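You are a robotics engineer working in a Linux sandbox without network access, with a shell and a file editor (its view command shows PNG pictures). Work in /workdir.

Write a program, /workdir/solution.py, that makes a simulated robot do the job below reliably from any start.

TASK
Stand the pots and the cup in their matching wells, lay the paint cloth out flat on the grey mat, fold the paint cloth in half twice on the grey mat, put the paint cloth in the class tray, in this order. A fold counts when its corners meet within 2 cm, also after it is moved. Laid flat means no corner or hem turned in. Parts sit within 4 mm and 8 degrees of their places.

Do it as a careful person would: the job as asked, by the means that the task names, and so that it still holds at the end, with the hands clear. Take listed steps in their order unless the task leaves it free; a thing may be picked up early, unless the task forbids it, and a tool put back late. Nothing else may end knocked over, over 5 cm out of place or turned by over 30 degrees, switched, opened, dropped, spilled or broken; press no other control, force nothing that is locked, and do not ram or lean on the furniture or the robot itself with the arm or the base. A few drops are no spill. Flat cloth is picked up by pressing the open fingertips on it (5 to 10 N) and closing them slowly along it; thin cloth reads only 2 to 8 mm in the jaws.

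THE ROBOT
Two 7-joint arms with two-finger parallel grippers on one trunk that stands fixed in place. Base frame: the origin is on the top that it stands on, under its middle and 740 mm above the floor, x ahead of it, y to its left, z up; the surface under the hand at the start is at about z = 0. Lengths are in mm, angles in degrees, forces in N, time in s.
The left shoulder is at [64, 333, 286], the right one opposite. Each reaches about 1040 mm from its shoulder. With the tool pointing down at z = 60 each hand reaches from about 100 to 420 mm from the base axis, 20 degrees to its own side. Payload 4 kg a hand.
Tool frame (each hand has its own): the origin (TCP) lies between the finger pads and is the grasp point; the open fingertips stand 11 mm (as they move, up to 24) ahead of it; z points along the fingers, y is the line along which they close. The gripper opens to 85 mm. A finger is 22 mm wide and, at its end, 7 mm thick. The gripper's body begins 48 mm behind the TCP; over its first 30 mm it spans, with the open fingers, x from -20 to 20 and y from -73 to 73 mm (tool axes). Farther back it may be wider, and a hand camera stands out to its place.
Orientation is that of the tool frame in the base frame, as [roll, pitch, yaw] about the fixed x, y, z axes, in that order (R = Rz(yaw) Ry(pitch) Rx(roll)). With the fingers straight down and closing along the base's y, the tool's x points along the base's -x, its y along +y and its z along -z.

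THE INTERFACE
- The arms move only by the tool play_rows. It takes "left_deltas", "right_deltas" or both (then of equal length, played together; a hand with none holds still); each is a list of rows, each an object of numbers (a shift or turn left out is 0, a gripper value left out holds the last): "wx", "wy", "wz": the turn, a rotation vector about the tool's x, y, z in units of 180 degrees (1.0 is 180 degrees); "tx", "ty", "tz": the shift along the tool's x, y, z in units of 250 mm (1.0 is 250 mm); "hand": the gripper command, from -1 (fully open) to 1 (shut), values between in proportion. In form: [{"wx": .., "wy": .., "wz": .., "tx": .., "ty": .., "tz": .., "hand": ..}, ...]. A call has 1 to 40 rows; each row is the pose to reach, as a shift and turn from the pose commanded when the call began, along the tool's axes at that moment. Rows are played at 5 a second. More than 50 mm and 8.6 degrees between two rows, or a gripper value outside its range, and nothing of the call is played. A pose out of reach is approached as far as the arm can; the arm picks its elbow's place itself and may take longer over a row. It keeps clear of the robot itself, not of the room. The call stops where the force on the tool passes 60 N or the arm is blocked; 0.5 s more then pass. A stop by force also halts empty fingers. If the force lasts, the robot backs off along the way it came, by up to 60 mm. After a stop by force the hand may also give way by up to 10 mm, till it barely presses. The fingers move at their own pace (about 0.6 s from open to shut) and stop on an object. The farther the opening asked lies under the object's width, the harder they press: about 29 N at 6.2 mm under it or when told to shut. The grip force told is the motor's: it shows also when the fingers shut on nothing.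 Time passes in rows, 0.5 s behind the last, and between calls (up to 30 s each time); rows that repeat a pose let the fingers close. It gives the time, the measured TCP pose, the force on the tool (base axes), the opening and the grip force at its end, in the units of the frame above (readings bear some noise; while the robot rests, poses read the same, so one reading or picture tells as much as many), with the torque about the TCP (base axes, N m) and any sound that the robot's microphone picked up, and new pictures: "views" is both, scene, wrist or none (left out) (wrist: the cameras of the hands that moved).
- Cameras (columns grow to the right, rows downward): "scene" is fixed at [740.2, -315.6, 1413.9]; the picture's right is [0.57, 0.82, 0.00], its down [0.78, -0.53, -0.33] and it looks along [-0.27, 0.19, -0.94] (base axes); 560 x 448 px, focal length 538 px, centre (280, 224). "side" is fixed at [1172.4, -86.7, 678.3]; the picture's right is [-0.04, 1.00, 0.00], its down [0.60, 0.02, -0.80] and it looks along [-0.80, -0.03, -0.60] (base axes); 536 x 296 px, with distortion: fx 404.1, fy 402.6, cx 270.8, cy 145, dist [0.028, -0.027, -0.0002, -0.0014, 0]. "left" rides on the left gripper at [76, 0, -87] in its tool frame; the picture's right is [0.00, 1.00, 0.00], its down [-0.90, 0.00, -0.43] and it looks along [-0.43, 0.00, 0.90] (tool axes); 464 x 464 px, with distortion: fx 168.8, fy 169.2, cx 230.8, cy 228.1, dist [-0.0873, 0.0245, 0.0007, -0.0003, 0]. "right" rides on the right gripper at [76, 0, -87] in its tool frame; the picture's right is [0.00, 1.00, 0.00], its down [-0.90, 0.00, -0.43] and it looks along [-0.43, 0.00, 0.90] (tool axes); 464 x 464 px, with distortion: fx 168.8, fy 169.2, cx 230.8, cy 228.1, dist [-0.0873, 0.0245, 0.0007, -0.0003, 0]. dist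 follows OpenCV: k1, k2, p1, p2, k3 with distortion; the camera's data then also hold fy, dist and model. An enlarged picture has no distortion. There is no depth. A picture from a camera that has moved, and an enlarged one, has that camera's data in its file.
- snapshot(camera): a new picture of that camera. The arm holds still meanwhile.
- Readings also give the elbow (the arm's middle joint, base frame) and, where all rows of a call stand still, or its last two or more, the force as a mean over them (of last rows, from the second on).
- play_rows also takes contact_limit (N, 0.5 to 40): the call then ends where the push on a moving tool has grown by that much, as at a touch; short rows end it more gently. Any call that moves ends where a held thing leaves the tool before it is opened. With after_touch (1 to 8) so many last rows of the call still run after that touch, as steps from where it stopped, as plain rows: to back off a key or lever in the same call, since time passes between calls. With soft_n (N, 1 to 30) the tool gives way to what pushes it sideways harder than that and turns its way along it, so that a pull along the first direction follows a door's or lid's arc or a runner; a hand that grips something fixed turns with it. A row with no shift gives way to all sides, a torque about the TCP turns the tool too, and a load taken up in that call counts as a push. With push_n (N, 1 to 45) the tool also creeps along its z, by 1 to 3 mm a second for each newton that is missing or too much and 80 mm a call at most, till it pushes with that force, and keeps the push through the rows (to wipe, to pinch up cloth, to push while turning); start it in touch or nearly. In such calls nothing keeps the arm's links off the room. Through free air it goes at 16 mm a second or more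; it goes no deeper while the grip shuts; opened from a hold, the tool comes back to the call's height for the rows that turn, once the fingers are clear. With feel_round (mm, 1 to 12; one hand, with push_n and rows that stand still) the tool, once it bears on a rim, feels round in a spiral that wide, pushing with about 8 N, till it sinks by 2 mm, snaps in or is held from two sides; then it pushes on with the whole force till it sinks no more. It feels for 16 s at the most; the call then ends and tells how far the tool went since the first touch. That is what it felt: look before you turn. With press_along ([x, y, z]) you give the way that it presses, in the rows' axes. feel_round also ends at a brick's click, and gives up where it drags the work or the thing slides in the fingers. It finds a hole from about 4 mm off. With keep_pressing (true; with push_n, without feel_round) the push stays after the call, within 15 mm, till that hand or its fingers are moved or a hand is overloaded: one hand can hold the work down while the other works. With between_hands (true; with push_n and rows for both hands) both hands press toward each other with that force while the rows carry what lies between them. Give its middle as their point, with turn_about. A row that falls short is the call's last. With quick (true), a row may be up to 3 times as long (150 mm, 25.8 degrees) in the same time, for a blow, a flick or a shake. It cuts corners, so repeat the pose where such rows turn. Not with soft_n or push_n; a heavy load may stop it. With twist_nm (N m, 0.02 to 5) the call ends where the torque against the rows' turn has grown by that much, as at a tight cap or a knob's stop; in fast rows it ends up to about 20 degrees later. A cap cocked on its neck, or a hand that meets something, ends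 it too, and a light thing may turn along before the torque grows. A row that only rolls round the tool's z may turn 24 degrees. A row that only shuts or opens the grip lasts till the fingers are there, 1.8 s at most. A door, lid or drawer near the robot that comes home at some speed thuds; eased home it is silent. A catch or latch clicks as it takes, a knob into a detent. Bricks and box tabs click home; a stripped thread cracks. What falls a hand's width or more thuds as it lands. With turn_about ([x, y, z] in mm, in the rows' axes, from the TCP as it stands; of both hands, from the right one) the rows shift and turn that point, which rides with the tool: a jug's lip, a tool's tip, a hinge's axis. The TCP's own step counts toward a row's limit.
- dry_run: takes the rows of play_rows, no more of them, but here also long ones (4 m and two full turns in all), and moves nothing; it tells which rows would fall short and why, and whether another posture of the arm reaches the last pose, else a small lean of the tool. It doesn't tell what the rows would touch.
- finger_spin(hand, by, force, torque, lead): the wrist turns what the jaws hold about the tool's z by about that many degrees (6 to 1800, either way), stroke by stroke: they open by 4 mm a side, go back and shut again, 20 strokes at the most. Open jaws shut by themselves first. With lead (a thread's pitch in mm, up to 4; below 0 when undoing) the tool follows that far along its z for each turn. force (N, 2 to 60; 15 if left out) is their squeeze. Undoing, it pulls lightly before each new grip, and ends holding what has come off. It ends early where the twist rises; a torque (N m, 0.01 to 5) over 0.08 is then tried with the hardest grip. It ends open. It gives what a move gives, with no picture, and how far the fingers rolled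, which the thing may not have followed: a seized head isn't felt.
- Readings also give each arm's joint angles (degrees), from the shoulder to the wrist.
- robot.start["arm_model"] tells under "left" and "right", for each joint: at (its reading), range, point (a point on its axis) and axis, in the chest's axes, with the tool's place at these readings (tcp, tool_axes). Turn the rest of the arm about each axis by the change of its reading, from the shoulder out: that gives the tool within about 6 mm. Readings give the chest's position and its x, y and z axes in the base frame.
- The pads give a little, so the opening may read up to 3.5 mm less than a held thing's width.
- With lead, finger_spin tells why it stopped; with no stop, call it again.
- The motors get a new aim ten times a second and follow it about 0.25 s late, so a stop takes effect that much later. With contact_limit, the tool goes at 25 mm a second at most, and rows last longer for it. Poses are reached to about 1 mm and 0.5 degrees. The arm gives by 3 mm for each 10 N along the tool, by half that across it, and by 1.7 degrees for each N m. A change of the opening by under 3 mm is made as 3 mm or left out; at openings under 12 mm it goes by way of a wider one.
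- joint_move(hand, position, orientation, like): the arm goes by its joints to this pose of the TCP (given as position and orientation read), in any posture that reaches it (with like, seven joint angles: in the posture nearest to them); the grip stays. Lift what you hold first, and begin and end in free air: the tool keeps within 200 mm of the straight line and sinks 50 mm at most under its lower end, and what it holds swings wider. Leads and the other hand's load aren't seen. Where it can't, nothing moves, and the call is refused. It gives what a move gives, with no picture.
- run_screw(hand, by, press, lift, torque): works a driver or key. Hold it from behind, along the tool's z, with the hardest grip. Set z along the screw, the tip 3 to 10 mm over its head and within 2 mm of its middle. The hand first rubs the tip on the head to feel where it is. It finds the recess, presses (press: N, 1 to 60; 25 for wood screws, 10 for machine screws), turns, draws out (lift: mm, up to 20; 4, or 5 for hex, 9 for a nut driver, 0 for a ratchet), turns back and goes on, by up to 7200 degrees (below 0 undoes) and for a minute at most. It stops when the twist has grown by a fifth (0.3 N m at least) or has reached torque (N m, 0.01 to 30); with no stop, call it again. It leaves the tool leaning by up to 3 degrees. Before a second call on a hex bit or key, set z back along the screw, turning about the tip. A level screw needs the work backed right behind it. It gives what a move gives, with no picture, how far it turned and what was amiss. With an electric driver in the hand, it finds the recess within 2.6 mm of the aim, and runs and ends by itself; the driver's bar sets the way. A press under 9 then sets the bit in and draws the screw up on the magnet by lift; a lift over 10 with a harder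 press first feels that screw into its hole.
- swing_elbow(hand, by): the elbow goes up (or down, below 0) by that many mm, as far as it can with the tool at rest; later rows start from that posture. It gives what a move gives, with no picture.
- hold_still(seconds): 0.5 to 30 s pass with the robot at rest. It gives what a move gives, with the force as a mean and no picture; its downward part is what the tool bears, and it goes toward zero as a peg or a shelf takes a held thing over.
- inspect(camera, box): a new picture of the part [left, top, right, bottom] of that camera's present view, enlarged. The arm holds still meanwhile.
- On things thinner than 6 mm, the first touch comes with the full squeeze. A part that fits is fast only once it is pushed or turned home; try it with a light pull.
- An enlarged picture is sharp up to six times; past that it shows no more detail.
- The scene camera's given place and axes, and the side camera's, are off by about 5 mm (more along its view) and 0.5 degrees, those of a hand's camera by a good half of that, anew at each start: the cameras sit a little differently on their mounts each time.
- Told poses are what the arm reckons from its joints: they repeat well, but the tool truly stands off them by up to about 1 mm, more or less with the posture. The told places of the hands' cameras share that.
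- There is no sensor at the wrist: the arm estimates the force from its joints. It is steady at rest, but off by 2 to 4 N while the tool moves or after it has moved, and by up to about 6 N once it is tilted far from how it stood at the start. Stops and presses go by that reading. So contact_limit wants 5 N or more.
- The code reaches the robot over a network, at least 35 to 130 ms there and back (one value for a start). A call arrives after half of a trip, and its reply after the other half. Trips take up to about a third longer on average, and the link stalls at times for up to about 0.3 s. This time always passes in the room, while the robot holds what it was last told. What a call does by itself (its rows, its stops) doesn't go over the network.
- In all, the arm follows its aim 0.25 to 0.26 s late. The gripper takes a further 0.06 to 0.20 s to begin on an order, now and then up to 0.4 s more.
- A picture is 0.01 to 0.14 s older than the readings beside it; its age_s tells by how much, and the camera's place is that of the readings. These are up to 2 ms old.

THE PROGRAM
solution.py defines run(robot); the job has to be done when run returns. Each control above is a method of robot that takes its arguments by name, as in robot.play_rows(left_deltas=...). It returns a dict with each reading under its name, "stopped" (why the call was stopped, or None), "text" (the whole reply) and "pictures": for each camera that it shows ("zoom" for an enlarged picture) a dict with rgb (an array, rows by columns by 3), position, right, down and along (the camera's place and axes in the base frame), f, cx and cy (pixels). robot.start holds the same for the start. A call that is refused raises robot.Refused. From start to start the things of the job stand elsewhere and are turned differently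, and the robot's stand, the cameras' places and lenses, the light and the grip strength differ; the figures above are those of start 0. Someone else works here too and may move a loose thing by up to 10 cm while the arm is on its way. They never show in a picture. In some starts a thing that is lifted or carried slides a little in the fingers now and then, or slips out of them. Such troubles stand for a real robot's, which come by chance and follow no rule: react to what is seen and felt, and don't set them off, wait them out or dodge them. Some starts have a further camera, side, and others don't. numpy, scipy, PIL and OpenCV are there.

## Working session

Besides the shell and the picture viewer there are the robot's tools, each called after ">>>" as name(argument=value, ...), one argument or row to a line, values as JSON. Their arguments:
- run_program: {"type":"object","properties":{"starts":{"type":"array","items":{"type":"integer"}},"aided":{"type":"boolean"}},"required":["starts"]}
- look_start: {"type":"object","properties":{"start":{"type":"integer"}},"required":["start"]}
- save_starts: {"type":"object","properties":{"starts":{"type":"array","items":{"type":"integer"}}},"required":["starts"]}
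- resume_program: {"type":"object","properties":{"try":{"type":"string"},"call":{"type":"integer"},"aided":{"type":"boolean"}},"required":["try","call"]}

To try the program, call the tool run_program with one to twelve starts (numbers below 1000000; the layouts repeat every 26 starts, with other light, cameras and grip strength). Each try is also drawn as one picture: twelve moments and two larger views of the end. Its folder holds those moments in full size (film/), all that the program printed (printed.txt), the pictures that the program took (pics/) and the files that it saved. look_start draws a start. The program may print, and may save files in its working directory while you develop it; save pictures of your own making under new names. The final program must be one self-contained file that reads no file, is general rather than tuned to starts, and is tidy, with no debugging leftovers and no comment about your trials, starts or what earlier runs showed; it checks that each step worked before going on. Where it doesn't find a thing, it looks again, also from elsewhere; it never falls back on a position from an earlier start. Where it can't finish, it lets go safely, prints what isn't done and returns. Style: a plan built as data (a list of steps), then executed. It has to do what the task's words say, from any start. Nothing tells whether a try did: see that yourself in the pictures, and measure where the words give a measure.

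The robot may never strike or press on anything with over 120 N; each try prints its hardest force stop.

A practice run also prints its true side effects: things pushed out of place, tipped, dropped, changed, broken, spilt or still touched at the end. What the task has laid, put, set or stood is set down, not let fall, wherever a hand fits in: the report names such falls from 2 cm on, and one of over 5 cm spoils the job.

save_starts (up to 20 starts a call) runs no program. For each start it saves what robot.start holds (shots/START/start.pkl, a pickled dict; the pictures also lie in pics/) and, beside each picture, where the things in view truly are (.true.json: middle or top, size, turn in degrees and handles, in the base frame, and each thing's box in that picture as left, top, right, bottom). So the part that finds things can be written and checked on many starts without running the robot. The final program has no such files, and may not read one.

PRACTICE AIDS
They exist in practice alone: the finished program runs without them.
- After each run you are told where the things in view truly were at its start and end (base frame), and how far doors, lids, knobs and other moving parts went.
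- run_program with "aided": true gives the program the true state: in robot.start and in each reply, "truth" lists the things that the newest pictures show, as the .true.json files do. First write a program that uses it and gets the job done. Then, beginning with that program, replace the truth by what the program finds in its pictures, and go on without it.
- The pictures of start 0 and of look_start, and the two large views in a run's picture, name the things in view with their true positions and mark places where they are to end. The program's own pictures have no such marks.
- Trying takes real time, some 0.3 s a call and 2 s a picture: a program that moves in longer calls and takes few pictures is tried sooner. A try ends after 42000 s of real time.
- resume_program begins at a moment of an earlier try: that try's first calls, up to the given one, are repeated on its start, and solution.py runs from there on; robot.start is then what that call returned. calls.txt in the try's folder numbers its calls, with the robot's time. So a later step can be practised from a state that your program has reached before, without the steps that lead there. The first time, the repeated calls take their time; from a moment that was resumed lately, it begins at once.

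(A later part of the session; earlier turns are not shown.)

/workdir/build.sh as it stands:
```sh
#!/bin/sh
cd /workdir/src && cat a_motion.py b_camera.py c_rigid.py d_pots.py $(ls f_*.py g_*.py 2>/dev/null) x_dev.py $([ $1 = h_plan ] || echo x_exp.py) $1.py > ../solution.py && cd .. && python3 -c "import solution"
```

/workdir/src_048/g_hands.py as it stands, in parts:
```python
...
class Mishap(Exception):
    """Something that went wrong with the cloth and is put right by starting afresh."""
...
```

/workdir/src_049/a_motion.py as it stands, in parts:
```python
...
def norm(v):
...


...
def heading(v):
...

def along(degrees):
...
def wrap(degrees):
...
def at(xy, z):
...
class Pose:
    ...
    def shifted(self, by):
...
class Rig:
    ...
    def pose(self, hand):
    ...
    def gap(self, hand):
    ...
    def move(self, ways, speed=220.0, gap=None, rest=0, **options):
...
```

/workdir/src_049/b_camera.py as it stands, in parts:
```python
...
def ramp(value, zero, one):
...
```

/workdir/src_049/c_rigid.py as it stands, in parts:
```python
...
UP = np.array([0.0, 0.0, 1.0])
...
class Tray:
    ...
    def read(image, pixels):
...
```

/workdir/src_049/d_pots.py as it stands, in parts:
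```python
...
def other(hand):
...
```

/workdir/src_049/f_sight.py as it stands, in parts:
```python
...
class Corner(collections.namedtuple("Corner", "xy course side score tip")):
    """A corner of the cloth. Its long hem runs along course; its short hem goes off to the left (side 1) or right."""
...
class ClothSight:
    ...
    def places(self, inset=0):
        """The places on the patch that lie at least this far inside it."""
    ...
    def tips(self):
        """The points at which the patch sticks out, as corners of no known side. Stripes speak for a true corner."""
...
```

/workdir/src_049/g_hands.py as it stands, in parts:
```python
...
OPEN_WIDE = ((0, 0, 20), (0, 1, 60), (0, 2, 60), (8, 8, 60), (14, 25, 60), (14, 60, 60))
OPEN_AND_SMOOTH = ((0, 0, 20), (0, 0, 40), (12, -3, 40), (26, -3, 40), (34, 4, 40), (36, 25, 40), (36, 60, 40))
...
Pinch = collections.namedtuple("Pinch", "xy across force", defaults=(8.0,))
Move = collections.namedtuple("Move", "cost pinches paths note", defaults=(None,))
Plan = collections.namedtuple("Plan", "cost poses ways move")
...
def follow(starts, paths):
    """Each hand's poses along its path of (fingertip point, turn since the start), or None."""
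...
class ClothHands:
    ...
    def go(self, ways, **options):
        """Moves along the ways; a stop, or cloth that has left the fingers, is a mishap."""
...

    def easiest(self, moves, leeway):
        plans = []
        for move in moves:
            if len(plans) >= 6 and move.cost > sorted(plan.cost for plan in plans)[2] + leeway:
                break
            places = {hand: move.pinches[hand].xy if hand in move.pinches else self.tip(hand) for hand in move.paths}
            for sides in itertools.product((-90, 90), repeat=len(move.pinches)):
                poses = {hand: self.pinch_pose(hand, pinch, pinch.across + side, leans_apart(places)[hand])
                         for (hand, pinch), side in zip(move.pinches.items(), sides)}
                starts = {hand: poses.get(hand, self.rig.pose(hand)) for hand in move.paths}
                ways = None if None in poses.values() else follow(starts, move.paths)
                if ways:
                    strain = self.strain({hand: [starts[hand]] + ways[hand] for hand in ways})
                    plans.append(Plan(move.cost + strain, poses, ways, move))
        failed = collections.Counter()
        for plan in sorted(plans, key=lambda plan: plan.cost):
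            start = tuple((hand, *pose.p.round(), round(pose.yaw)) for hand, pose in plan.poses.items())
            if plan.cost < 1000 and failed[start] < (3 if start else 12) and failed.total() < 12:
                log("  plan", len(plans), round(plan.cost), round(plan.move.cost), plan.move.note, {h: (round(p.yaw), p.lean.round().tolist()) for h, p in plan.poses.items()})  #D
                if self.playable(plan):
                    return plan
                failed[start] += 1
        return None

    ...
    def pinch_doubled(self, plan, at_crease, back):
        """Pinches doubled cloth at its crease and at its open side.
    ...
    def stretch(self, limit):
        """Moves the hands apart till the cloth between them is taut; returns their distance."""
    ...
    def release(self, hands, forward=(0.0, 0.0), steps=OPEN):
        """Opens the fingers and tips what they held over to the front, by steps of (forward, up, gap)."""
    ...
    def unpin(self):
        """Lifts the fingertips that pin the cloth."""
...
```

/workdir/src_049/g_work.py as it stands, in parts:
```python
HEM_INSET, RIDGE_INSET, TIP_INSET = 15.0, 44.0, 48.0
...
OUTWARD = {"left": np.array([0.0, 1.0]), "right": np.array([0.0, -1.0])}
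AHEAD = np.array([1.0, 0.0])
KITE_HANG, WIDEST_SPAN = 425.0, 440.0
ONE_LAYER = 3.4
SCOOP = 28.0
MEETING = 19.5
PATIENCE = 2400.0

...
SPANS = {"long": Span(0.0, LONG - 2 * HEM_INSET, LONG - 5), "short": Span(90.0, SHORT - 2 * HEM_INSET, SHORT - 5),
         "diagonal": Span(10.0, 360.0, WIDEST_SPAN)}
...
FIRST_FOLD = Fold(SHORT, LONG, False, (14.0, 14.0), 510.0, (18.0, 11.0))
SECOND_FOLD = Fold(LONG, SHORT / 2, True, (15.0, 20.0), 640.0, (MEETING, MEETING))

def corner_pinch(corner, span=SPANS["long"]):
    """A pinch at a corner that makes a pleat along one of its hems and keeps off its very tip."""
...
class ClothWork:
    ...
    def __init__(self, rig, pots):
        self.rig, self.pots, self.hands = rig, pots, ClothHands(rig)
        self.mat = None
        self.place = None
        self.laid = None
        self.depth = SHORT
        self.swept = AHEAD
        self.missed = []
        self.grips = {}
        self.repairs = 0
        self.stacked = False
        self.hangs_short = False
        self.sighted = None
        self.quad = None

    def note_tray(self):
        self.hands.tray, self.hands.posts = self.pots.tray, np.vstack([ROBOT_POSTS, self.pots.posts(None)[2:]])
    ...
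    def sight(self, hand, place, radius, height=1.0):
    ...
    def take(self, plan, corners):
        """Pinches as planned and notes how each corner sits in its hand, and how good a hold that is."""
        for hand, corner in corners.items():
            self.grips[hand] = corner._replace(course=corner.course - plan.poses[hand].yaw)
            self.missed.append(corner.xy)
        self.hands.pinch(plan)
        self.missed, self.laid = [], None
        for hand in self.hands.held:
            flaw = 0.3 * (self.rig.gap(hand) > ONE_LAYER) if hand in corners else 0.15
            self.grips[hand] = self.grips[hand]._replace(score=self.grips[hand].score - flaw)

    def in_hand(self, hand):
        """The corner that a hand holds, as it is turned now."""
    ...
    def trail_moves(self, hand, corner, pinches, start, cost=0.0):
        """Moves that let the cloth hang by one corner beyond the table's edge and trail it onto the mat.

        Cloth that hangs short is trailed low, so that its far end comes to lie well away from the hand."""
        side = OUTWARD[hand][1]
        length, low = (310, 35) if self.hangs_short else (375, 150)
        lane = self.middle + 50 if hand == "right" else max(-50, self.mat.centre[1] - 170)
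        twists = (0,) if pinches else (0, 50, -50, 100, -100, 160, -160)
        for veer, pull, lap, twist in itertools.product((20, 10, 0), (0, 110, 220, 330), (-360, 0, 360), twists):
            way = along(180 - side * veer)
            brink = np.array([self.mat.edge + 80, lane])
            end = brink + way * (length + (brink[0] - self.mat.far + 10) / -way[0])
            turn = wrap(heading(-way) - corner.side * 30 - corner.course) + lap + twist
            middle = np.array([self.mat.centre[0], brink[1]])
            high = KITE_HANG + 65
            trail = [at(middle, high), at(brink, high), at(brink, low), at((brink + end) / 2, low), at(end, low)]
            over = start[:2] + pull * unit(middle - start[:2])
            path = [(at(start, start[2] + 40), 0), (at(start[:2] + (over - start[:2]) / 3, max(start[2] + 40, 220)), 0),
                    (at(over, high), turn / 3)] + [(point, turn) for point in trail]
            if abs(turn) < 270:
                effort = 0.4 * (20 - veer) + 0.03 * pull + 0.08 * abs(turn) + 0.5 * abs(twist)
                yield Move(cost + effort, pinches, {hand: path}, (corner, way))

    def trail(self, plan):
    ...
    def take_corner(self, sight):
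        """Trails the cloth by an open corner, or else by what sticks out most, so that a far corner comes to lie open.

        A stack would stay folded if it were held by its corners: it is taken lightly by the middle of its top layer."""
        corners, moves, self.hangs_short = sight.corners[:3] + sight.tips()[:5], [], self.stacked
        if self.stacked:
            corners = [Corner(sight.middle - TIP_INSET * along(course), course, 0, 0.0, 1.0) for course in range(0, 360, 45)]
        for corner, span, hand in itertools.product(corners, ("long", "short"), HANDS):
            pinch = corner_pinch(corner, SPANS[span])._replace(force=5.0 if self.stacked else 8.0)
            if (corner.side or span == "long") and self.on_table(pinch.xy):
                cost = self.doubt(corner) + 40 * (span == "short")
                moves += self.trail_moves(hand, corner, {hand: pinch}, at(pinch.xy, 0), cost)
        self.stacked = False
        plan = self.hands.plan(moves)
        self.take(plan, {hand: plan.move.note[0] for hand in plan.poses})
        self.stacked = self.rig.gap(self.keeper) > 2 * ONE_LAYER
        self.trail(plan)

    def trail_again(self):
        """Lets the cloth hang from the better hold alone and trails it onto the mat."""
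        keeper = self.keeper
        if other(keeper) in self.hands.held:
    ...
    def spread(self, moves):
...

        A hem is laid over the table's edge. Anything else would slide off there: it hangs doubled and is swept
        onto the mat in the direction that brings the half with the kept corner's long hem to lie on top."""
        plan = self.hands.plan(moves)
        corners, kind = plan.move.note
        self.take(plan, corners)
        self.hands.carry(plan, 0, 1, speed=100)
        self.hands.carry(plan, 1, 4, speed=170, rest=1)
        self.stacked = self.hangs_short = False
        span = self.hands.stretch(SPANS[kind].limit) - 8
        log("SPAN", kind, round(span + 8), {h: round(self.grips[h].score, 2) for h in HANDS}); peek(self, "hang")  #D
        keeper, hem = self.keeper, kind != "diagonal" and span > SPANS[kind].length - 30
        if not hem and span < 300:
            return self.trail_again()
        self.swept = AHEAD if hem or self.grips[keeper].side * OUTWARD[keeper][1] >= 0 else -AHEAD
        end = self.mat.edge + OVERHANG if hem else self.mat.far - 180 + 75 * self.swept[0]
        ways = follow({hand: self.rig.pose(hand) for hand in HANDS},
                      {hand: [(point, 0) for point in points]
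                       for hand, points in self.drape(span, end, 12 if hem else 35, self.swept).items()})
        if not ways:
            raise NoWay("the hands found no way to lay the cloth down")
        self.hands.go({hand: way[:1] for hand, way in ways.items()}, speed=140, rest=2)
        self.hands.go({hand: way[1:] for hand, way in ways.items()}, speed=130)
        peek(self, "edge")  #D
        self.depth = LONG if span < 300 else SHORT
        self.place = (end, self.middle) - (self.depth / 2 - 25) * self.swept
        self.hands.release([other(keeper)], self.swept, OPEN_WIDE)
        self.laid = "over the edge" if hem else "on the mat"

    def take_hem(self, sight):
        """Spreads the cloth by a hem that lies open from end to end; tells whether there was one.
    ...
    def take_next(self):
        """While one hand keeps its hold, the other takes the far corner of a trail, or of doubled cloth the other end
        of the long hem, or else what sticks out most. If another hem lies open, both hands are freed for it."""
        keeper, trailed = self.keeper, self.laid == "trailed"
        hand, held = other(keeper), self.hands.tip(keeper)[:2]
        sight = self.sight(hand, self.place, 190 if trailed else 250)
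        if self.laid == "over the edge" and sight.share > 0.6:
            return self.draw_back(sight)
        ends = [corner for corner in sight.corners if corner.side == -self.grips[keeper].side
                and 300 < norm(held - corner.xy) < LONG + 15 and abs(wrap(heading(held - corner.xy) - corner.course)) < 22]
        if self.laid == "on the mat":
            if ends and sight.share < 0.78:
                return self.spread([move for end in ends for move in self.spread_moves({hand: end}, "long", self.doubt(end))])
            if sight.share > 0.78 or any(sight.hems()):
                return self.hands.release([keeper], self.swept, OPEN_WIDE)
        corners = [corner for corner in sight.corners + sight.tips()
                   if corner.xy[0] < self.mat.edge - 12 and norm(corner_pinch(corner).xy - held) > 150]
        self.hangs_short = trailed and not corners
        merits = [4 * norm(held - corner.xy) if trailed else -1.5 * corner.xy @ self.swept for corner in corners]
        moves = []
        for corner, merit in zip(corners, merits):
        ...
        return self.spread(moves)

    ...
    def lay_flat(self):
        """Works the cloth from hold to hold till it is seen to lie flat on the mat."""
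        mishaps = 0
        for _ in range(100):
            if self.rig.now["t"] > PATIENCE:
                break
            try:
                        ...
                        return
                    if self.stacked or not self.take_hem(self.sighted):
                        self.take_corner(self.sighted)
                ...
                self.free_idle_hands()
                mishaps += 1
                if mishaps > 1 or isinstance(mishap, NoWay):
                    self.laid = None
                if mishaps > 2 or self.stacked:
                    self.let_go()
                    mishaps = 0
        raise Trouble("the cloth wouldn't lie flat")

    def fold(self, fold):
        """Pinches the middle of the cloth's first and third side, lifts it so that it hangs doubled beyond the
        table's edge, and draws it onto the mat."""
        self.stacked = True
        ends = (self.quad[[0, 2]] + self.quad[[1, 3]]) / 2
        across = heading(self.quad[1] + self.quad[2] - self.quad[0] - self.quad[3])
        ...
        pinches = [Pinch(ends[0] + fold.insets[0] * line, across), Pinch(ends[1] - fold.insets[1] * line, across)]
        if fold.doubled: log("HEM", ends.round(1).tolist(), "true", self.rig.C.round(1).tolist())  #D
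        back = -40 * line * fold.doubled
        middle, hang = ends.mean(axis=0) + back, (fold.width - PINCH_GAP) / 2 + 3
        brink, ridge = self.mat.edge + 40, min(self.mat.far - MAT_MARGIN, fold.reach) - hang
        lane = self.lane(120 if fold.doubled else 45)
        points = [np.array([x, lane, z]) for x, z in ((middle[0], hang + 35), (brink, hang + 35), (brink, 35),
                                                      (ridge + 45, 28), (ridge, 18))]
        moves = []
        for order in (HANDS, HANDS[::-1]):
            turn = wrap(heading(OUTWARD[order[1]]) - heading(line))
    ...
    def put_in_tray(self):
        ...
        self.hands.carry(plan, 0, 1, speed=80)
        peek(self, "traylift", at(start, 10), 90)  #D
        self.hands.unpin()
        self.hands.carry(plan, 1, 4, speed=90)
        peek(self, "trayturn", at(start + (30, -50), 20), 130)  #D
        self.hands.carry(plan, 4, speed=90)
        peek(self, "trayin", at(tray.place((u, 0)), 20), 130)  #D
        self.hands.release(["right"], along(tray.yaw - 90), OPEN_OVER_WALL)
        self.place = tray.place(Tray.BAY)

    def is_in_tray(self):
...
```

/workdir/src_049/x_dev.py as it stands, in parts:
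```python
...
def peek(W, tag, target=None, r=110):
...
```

```bash
cd /workdir; cat > ed1.py <<'EOF'
import re
def sub(path, old, new):
    s = open(path).read()
    assert s.count(old) == 1, (path, s.count(old), old)
    open(path, 'w').write(s.replace(old, new))
W, H = 'src/g_work.py', 'src/g_hands.py'
# 1, 2
sub(W, '''            turn = wrap(heading(-way) - corner.side * 30 - corner.course) + lap + twist
''', '''            course = heading(-way) - corner.side * 30
            turn = wrap(course - corner.course) + lap + twist
''')
sub(W, '''            trail = [at(middle, high), at(brink, high), at(brink, low), at((brink + end) / 2, low), at(end, low)]
''', '''            trail = [at(brink, high), at(brink, low), at((brink + end) / 2, low), at(end, low)]
''')
sub(W, '''                    (at(over, high), turn / 3)] + [(point, turn) for point in trail]
            if abs(turn) < 270:
                effort = 0.4 * (20 - veer) + 0.03 * pull + 0.08 * abs(turn) + 0.5 * abs(twist)
                yield Move(cost + effort, pinches, {hand: path}, (corner, way))
''', '''                    (at(over, high), turn / 3), (at(middle, high), turn / 3 + np.clip(2 * turn / 3, -120, 120))]
            path += [(point, turn) for point in trail]
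            spread = turn - twist + wrap(heading(-OUTWARD[hand]) - corner.side * SPANS["diagonal"].bias - course)
            sequel = [(at((400, self.middle) + 170 * OUTWARD[hand], 340), spread)]
            if abs(turn) < 330:
                effort = 0.4 * (20 - veer) + 0.03 * pull + 0.08 * abs(turn) + 0.5 * abs(twist)
                yield Move(cost + effort, pinches, {hand: path}, (corner, way), {hand: sequel})
''')
sub(H, '''Move = collections.namedtuple("Move", "cost pinches paths note", defaults=(None,))''',
       '''Move = collections.namedtuple("Move", "cost pinches paths note sequel", defaults=(None, {}))''')
sub(H, '''    def easiest(self, moves, leeway):
        plans = []
''', '''    def easiest(self, moves, leeway):
        """The playable plan of least cost, or None. It is worth something if the wrists have room for the sequel too."""
        plans = []
''')
sub(H, '''                    plans.append(Plan(move.cost + strain, poses, ways, move))
''', '''                    plans.append(Plan(move.cost + strain + 60 * (follow(starts, move.sequel) is None), poses, ways, move))
''')
# 3
sub(W, '''            flaw = 0.3 * (self.rig.gap(hand) > ONE_LAYER) if hand in corners else 0.15
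''', '''            flaw = ramp(self.rig.gap(hand), 3.0, 7.0) if hand in corners else 0.15
''')
# 4, 8
sub(W, '''        span = self.hands.stretch(SPANS[kind].limit) - 8
''', '''        self.span = span = self.hands.stretch(min(SPANS[kind].limit, self.widest)) - 8
''')
sub(W, '''        self.hands.release([other(keeper)], self.swept, OPEN_WIDE)
        self.laid = "over the edge" if hem else "on the mat"
''', '''        self.freed = self.in_hand(other(keeper))
        self.hands.release([other(keeper)], self.swept, OPEN_WIDE)
        self.laid = "over the edge" if hem else "on the mat"
''')
sub(W, '''        corners = [corner for corner in sight.corners + sight.tips()
                   if corner.xy[0] < self.mat.edge - 12 and norm(corner_pinch(corner).xy - held) > 150]
''', '''        corners = [corner for corner in sight.corners + (sight.tips() if trailed or self.span > DIAGONAL_SPAN else [])
                   if corner.xy[0] < self.mat.edge - 12 and norm(corner_pinch(corner).xy - held) > 150
                   and (trailed or self.freed.score < 0.6 or norm(corner.xy - self.freed.xy) > 70)]
''')
sub(W, '''KITE_HANG, WIDEST_SPAN = 425.0, 440.0
''', '''KITE_HANG = 425.0
DIAGONAL_SPAN, GENTLE_SPAN, WIDEST_SPAN = 377.0, 400.0, 440.0
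''')
sub(W, '''        self.swept = AHEAD
        self.missed = []
''', '''        self.swept = AHEAD
        self.span = 0.0
        self.widest = WIDEST_SPAN
        self.freed = None
        self.missed = []
''')
sub(W, '''        mishaps = 0
        for _ in range(100):
''', '''        mishaps, self.widest = 0, WIDEST_SPAN
        for _ in range(100):
''')
sub(W, '''                mishaps += 1
                if mishaps > 1 or isinstance(mishap, NoWay):
                    self.laid = None
''', '''                mishaps += 1
                if not isinstance(mishap, NoWay):
                    self.widest = GENTLE_SPAN
                if mishaps > 1 or isinstance(mishap, NoWay):
                    self.laid = None
''')
open('/dev/null')
EOF
python3 ed1.py; cat t52.py | head -60; cat t53.py | head -60
```

```text
import glob,re,sys,collections
S=collections.defaultdict(list)
for run in sys.argv[1:]:
  for d in sorted(glob.glob(f'runs/{run}_*')):
    L=open(d+'/log.txt').read().split('\n'); ev=[]; note=None; first=True
    for l in L:
        if l.startswith('  plan'): note=l
        if l.startswith('FLAT'): ev.append(('FLAT',first)); first=False
        if l.startswith('SIGHT'):
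            m=re.search(r"\]\]', ([\d.]+)\)",l); ev.append(('S',float(m[1]) if m else 0))
        if l.startswith('PINCH') and note:
            sides=re.findall(r'side=(?:np.float64\()?(-?[\d.]+)',note); g=[float(x) for x in re.findall(r"': \(([\d.]+), ",l)]
            ev.append(('P',sides,g,first))
        if l.startswith('SPAN') and l.split()[2].isdigit():
            a=l.split(); sc=[float(x) for x in re.findall(r'(-?\d+\.\d+)',l)]; ev.append(('SPAN',a[1],int(a[2]),max(sc)))
        if l.startswith('MISHAP'): ev.append(('M',))
    for i,e in enumerate(ev):
        if e[0]=='SPAN' and e[1]=='diagonal' and i+3<len(ev) and ev[i+1][0]=='S' and ev[i+2][0]=='P' and len(ev[i+2][2])==1:
            P=ev[i+2]; n=0; done=None
            for f in ev[i+2:]:
                if f[0]=='P': n+=1
                if f[0]=='S' and f[1]>0.66: done=n; break
            kind='trail' if e[2]<300 else 'odd' if e[2]<395 else 'full'
            key=(kind,'tip' if float(P[1][0])==0 else 'corner','good keeper' if e[3]>0.6 else 'poor keeper')
            S[key].append((done,ev[i+1][1],P[2][0],'F' if P[3] else ''))
for k in sorted(S): print(k,len(S[k]),' '.join(f'{a}{d}/{b}/{c}' for a,b,c,d in S[k]))
import glob,re,sys
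for run in sys.argv[1:]:
  for d in sorted(glob.glob(f'runs/{run}_*')):
    L=open(d+'/log.txt').read().split('\n'); note=''
    for i,l in enumerate(L):
        if l.startswith('  plan'): note=l
        if l.startswith('PINCH') and 'side=0, score=0.0' in note:
            pre=[re.sub(r' q\[[^]]*\]|R\d+ |t=','',x.strip())[2:] for x in L[i-4:i+4] if x.startswith('     . ')]
            nxt=[re.search(r"\]\]', ([\d.]+)\)",x) for x in L[i:i+30] if x.startswith('SIGHT')]
            print(d[5:],re.sub('np.float64','',l[6:]),re.search(r'course=(\d+)',note)[1],' | '.join(re.sub(r'\[[\d.-]+,[\d.-]+,','[',x.split(' ',1)[1]) for x in pre),nxt[0][1] if nxt and nxt[0] else None); note=''
```

```bash
cd /workdir; cat > ed2.py <<'EOF'
def sub(path, old, new):
    s = open(path).read()
    assert s.count(old) == 1, (path, s.count(old), old)
    open(path, 'w').write(s.replace(old, new))
W, H = 'src/g_work.py', 'src/g_hands.py'
# 5
sub(W, '''        if fold.doubled:
            self.hands.pinch_doubled(plan, next(iter(plan.poses)), back)
        else:
''', '''        if fold.doubled:
            at_crease, at_hem = plan.poses
            self.hands.pinch_doubled(plan, at_crease, back)
            if self.rig.gap(at_hem) < TWO_LAYERS:
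                self.hands.release([at_crease])
                self.peels = 0
                raise Mishap("the lower layer stayed behind")
        else:
''')
# 6
sub(W, '''MEETING = 19.5
''', '''MEETING = 18.0
''')
sub(W, '''640.0, (MEETING, MEETING))''', '''640.0, (19.5, 19.5))''')
sub(W, '''ONE_LAYER = 3.4
''', '''ONE_LAYER, TWO_LAYERS, ALL_LAYERS = 3.0, 3.4, 3.7
''')
sub(W, "ramp(self.rig.gap(hand), 3.0, 7.0)", "ramp(self.rig.gap(hand), ONE_LAYER, ONE_LAYER + 4)")
# 7
sub(W, '''        peek(self, "traylift", at(start, 10), 90)  #D
        self.hands.unpin()
''', '''        peek(self, "traylift", at(start, 10), 90)  #D
        if self.rig.gap("right") < ALL_LAYERS and not self.scooped_again:
            self.scooped_again = True
            self.hands.go({"right": self.rig.pose("right").shifted(-7 * UP)})
            self.hands.release(["right"], -inward, OPEN_AND_SMOOTH)
            self.hands.unpin()
            raise Mishap("the fingers didn't take all layers")
        self.hands.unpin()
''')
# 9
sub(W, '''        self.stacked = False
        self.hangs_short = False
''', '''        self.peels = 0
        self.hangs_short = False
        self.scooped_again = False
''')
sub(W, '''        A stack would stay folded if it were held by its corners: it is taken lightly by the middle of its top layer."""
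        corners, moves, self.hangs_short = sight.corners[:3] + sight.tips()[:5], [], self.stacked
        if self.stacked:
            corners = [Corner(sight.middle - TIP_INSET * along(course), course, 0, 0.0, 1.0) for course in range(0, 360, 45)]
''', '''        A stack would stay folded if it were held by its corners. It is peeled: taken lightly and on the bias by the
        middle of its top layer, and once more if the fingers took several layers."""
        corners, moves = sight.corners[:3] + sight.tips()[:5], []
        self.hangs_short = peeling = self.peels > 0
        if peeling:
            self.peels -= 1
            courses = cv2.minAreaRect(sight.places().astype(np.float32))[2] + np.arange(45, 360, 90)
            corners = [Corner(sight.middle - TIP_INSET * along(course), course, 0, 0.0, 1.0) for course in courses]
''')
sub(W, "_replace(force=5.0 if self.stacked else 8.0)", "_replace(force=5.0 if peeling else 8.0)")
sub(W, '''        self.stacked = False
        plan = self.hands.plan(moves)
        self.take(plan, {hand: plan.move.note[0] for hand in plan.poses})
        self.stacked = self.rig.gap(self.keeper) > 2 * ONE_LAYER
        self.trail(plan)
''', '''        plan = self.hands.plan(moves)
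        self.take(plan, {hand: plan.move.note[0] for hand in plan.poses})
        self.trail(plan)
        if self.peels and self.rig.gap(self.keeper) > ONE_LAYER:
            self.hands.release([self.keeper], plan.move.note[1], OPEN_WIDE)
        else:
            self.peels = 0
''')
sub(W, "        self.stacked = self.hangs_short = False\n", "        self.hangs_short = False\n")
sub(W, "if self.stacked or not self.take_hem(self.sighted):", "if self.peels or not self.take_hem(self.sighted):")
sub(W, "if mishaps > 2 or self.stacked:", "if mishaps > 2 or self.peels:")
sub(W, "        self.stacked = True\n", "        self.peels = 3\n")
EOF
python3 ed2.py; grep -n "stacked\|ONE_LAYER\|peels" src/g_work.py t45.py t46.py; cat t45.py t46.py fake.py
```

```text
src/g_work.py:9:ONE_LAYER, TWO_LAYERS, ALL_LAYERS = 3.0, 3.4, 3.7
src/g_work.py:59:        self.peels = 0
src/g_work.py:124:            flaw = ramp(self.rig.gap(hand), ONE_LAYER, ONE_LAYER + 4) if hand in corners else 0.15
src/g_work.py:178:        self.hangs_short = peeling = self.peels > 0
src/g_work.py:180:            self.peels -= 1
src/g_work.py:191:        if self.peels and self.rig.gap(self.keeper) > ONE_LAYER:
src/g_work.py:194:            self.peels = 0
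src/g_work.py:384:                    if self.peels or not self.take_hem(self.sighted):
src/g_work.py:400:                if mishaps > 2 or self.peels:
src/g_work.py:408:        self.peels = 3
src/g_work.py:438:                self.peels = 0
import sys, os, itertools, numpy as np
sys.path.insert(0,'/workdir'); import solution as S; from fake import Fake
os.makedirs('/tmp/rp',exist_ok=True); os.chdir('/tmp/rp'); S.peek=lambda *a: None; S.Rig.gap=lambda s,h: 3.0
LOG=[]; S.log=lambda *a: LOG.append(a)
def world(mx,my):
    f=Fake(6,S)
    for h,p in (('right',(460,-100,330)),('left',(400,540,330))): f.yaw[h]=150; f._set(h,np.array(p),S.Pose(p,150).axes)
    f.start=dict(f.st); g=S.Rig(f); g.C=np.zeros((4,3)); P=S.PotWork(g); P.tray=S.Tray((mx+85,my-482),0,[]); P.stood=set(S.VESSELS); P.tray.paints=[p.paint for p in S.POTS]; P.check_tray=lambda: None
    W=S.ClothWork(g,P); W.note_tray(); W.mat=S.Mat(np.array([mx,my]),mx+250,mx+290); return W
class Sg:
    def __init__(s,c,share=0.5): s.corners=c; s.share=share
    def tips(s): return []
    def hems(s): return []
def lastplan(): return [a for a in LOG if a[0]=='  plan'][-1]
if __name__=='__main__':
  for (mx,my),h0,side in itertools.product([(360,20),(360,220),(410,20),(410,220)],S.HANDS,(1,-1)):
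    W=world(mx,my); H=W.hands
    try:
        c=S.Corner(np.array([400.,W.middle]),20,0,0.3,1.0); p=H.plan(list(W.trail_moves(h0,c,{h0:S.corner_pinch(c)},S.at(S.corner_pinch(c).xy,0)))); W.take(p,{h0:c}); W.trail(p)
        way=p.move.note[1]; far=H.tip(h0)[:2]-380*way
        def sight(hand,place,r,cs=None): H.hover(hand,place,60+1.55*r); return Sg(cur)
        W.sight=sight
        cur=[S.Corner(far,S.heading(way)-side*35,side,1.0,1.0)]; W.take_next(); k=W.keeper; K=H.tip(k)[:2]; out=f'{mx} {my} keeper {k} side {side} swept {W.swept[0]} K {K.round()} lean {W.rig.pose(k).lean.round()}'
        inward=-S.OUTWARD[k]; peak=K+inward*305+(-W.swept)*215
        cur=[S.Corner(peak,S.heading(K-peak),-side,1.0,1.0)]; W.take_next(); a=lastplan()
        print(out,'peak',peak.round(),W.laid,'cost',a[2],a[3],a[5],{h:round(W.rig.pose(h).yaw) for h in S.HANDS},flush=True)
    except S.Mishap as e: print(mx,my,h0,side,'FAIL',e)
from t45 import *
class Fl:
    share=1.03
    def __init__(s,q,bad):
        s.centre=q.mean(0); s.frame=True
        s.corners=[S.Corner(xy,S.heading(q[k^1]-xy),int(np.sign(S.wrap(S.heading(s.centre-xy)-S.heading(q[k^1]-xy)))),1.0,0.1 if k==bad else 1.0) for k,xy in enumerate(q)]
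    hems=S.ClothSight.hems
for (mx,my),tall,bad,rep in itertools.product([(360,20),(410,220),(360,220)],(0,1),range(4),(0,1)):
    W=world(mx,my); far=mx+225; m=W.middle
    q=np.array([[far,m+137],[far-394,m+137],[far-394,m-137],[far,m-137]],float) if tall else np.array([[far,m+197],[far,m-197],[far-275,m-197],[far-275,m+197]],float)
    if q[bad][0]<far: continue
    sg=Fl(q,bad); W.repairs=rep; LOG.clear()
    ok=W.take_hem(sg)
    if ok:
        a=lastplan(); cs,kind=a[4]; flips=S.wrap(S.heading(sg.centre-cs['left'].xy)-S.heading(cs['right'].xy-cs['left'].xy))>0
        print(mx,my,'tall' if tall else 'wide','bad',q[bad],'rep',rep,kind,'flips',flips,'has bad',min(c.tip for c in cs.values())<0.5,a[2],a[3],a[5],flush=True)
    else: print(mx,my,tall,bad,rep,'NO')
"""kinematic stand-in for the robot (no physics)"""
import numpy as np, dev, copy
from scipy.spatial.transform import Rotation as Ro
class Fake:
    class Refused(Exception): pass
    def __init__(s, i, S):
        s.S=S; s.start=dev.shot(i); s.st={k:v for k,v in s.start.items() if k not in('pictures','arm_model')}; s.st['stopped']=None; s.st['text']=''
        s.yaw={h:S.Rig(s).pose(h).yaw for h in S.HANDS}; s.worst=99
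    def _set(s,h,p,R):
        S=s.S; s.st[h+'_position']=[round(float(v),2) for v in p]; s.st[h+'_orientation']=list(Ro.from_matrix(R).as_euler('xyz',degrees=True))
        up=-R[:,2]; pose=S.Pose(p,0,S.unit(up[:2])*np.degrees(np.arccos(min(up[2],1)))); y=S.heading((pose.axes@S.FINGERS_DOWN).T@-R[:,0])
        s.yaw[h]+=S.wrap(y-s.yaw[h]); j,sp=S.posture(h,pose.but(yaw=s.yaw[h]))
        if sp<0: print('   !! out of reach',h,np.round(p),round(s.yaw[h]),pose.lean.round(),round(sp),None if j is None else np.round(j))
        if j: s.st[h+'_joint angles']=j
    def play_rows(s,**k):
        for h in s.S.HANDS:
            rows=k.get(h+'_deltas')
            if not rows: continue
            p=np.array(s.st[h+'_position']); R=Ro.from_euler('xyz',s.st[h+'_orientation'],degrees=True).as_matrix(); lp,lR=p,R
            for r in rows:
                q=p+R@np.array([r['tx'],r['ty'],r['tz']])*250; Q=R@Ro.from_rotvec(np.array([r['wx'],r['wy'],r['wz']])*np.pi).as_matrix()
                if np.linalg.norm(q-lp)>50.01 or np.degrees(Ro.from_matrix(lR.T@Q).magnitude())>8.61: print('   !! row too long',np.linalg.norm(q-lp),np.degrees(Ro.from_matrix(lR.T@Q).magnitude()))
                s._set(h,q,Q); lp,lR=q,Q
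                if 'hand' in r: s.st[h+'_finger_gap']=max((1-r['hand'])*42.5,2.0)
            n=len(rows)
        s.st['t']=round(s.st['t']+n*0.2+0.6,1)
        return dict(s.st)
    def joint_move(s,hand,position,orientation,like):
        s.yaw[hand]=s.S.wound(hand,s.S.Pose(position,orientation[2]+180)).yaw
        s._set(hand,np.array(position),Ro.from_euler('xyz',orientation,degrees=True).as_matrix()); return dict(s.st)
    def dry_run(s,**k): return {'text':'ok'}
    def inspect(s,**k): return {}
    def snapshot(s,**k): return {}
```

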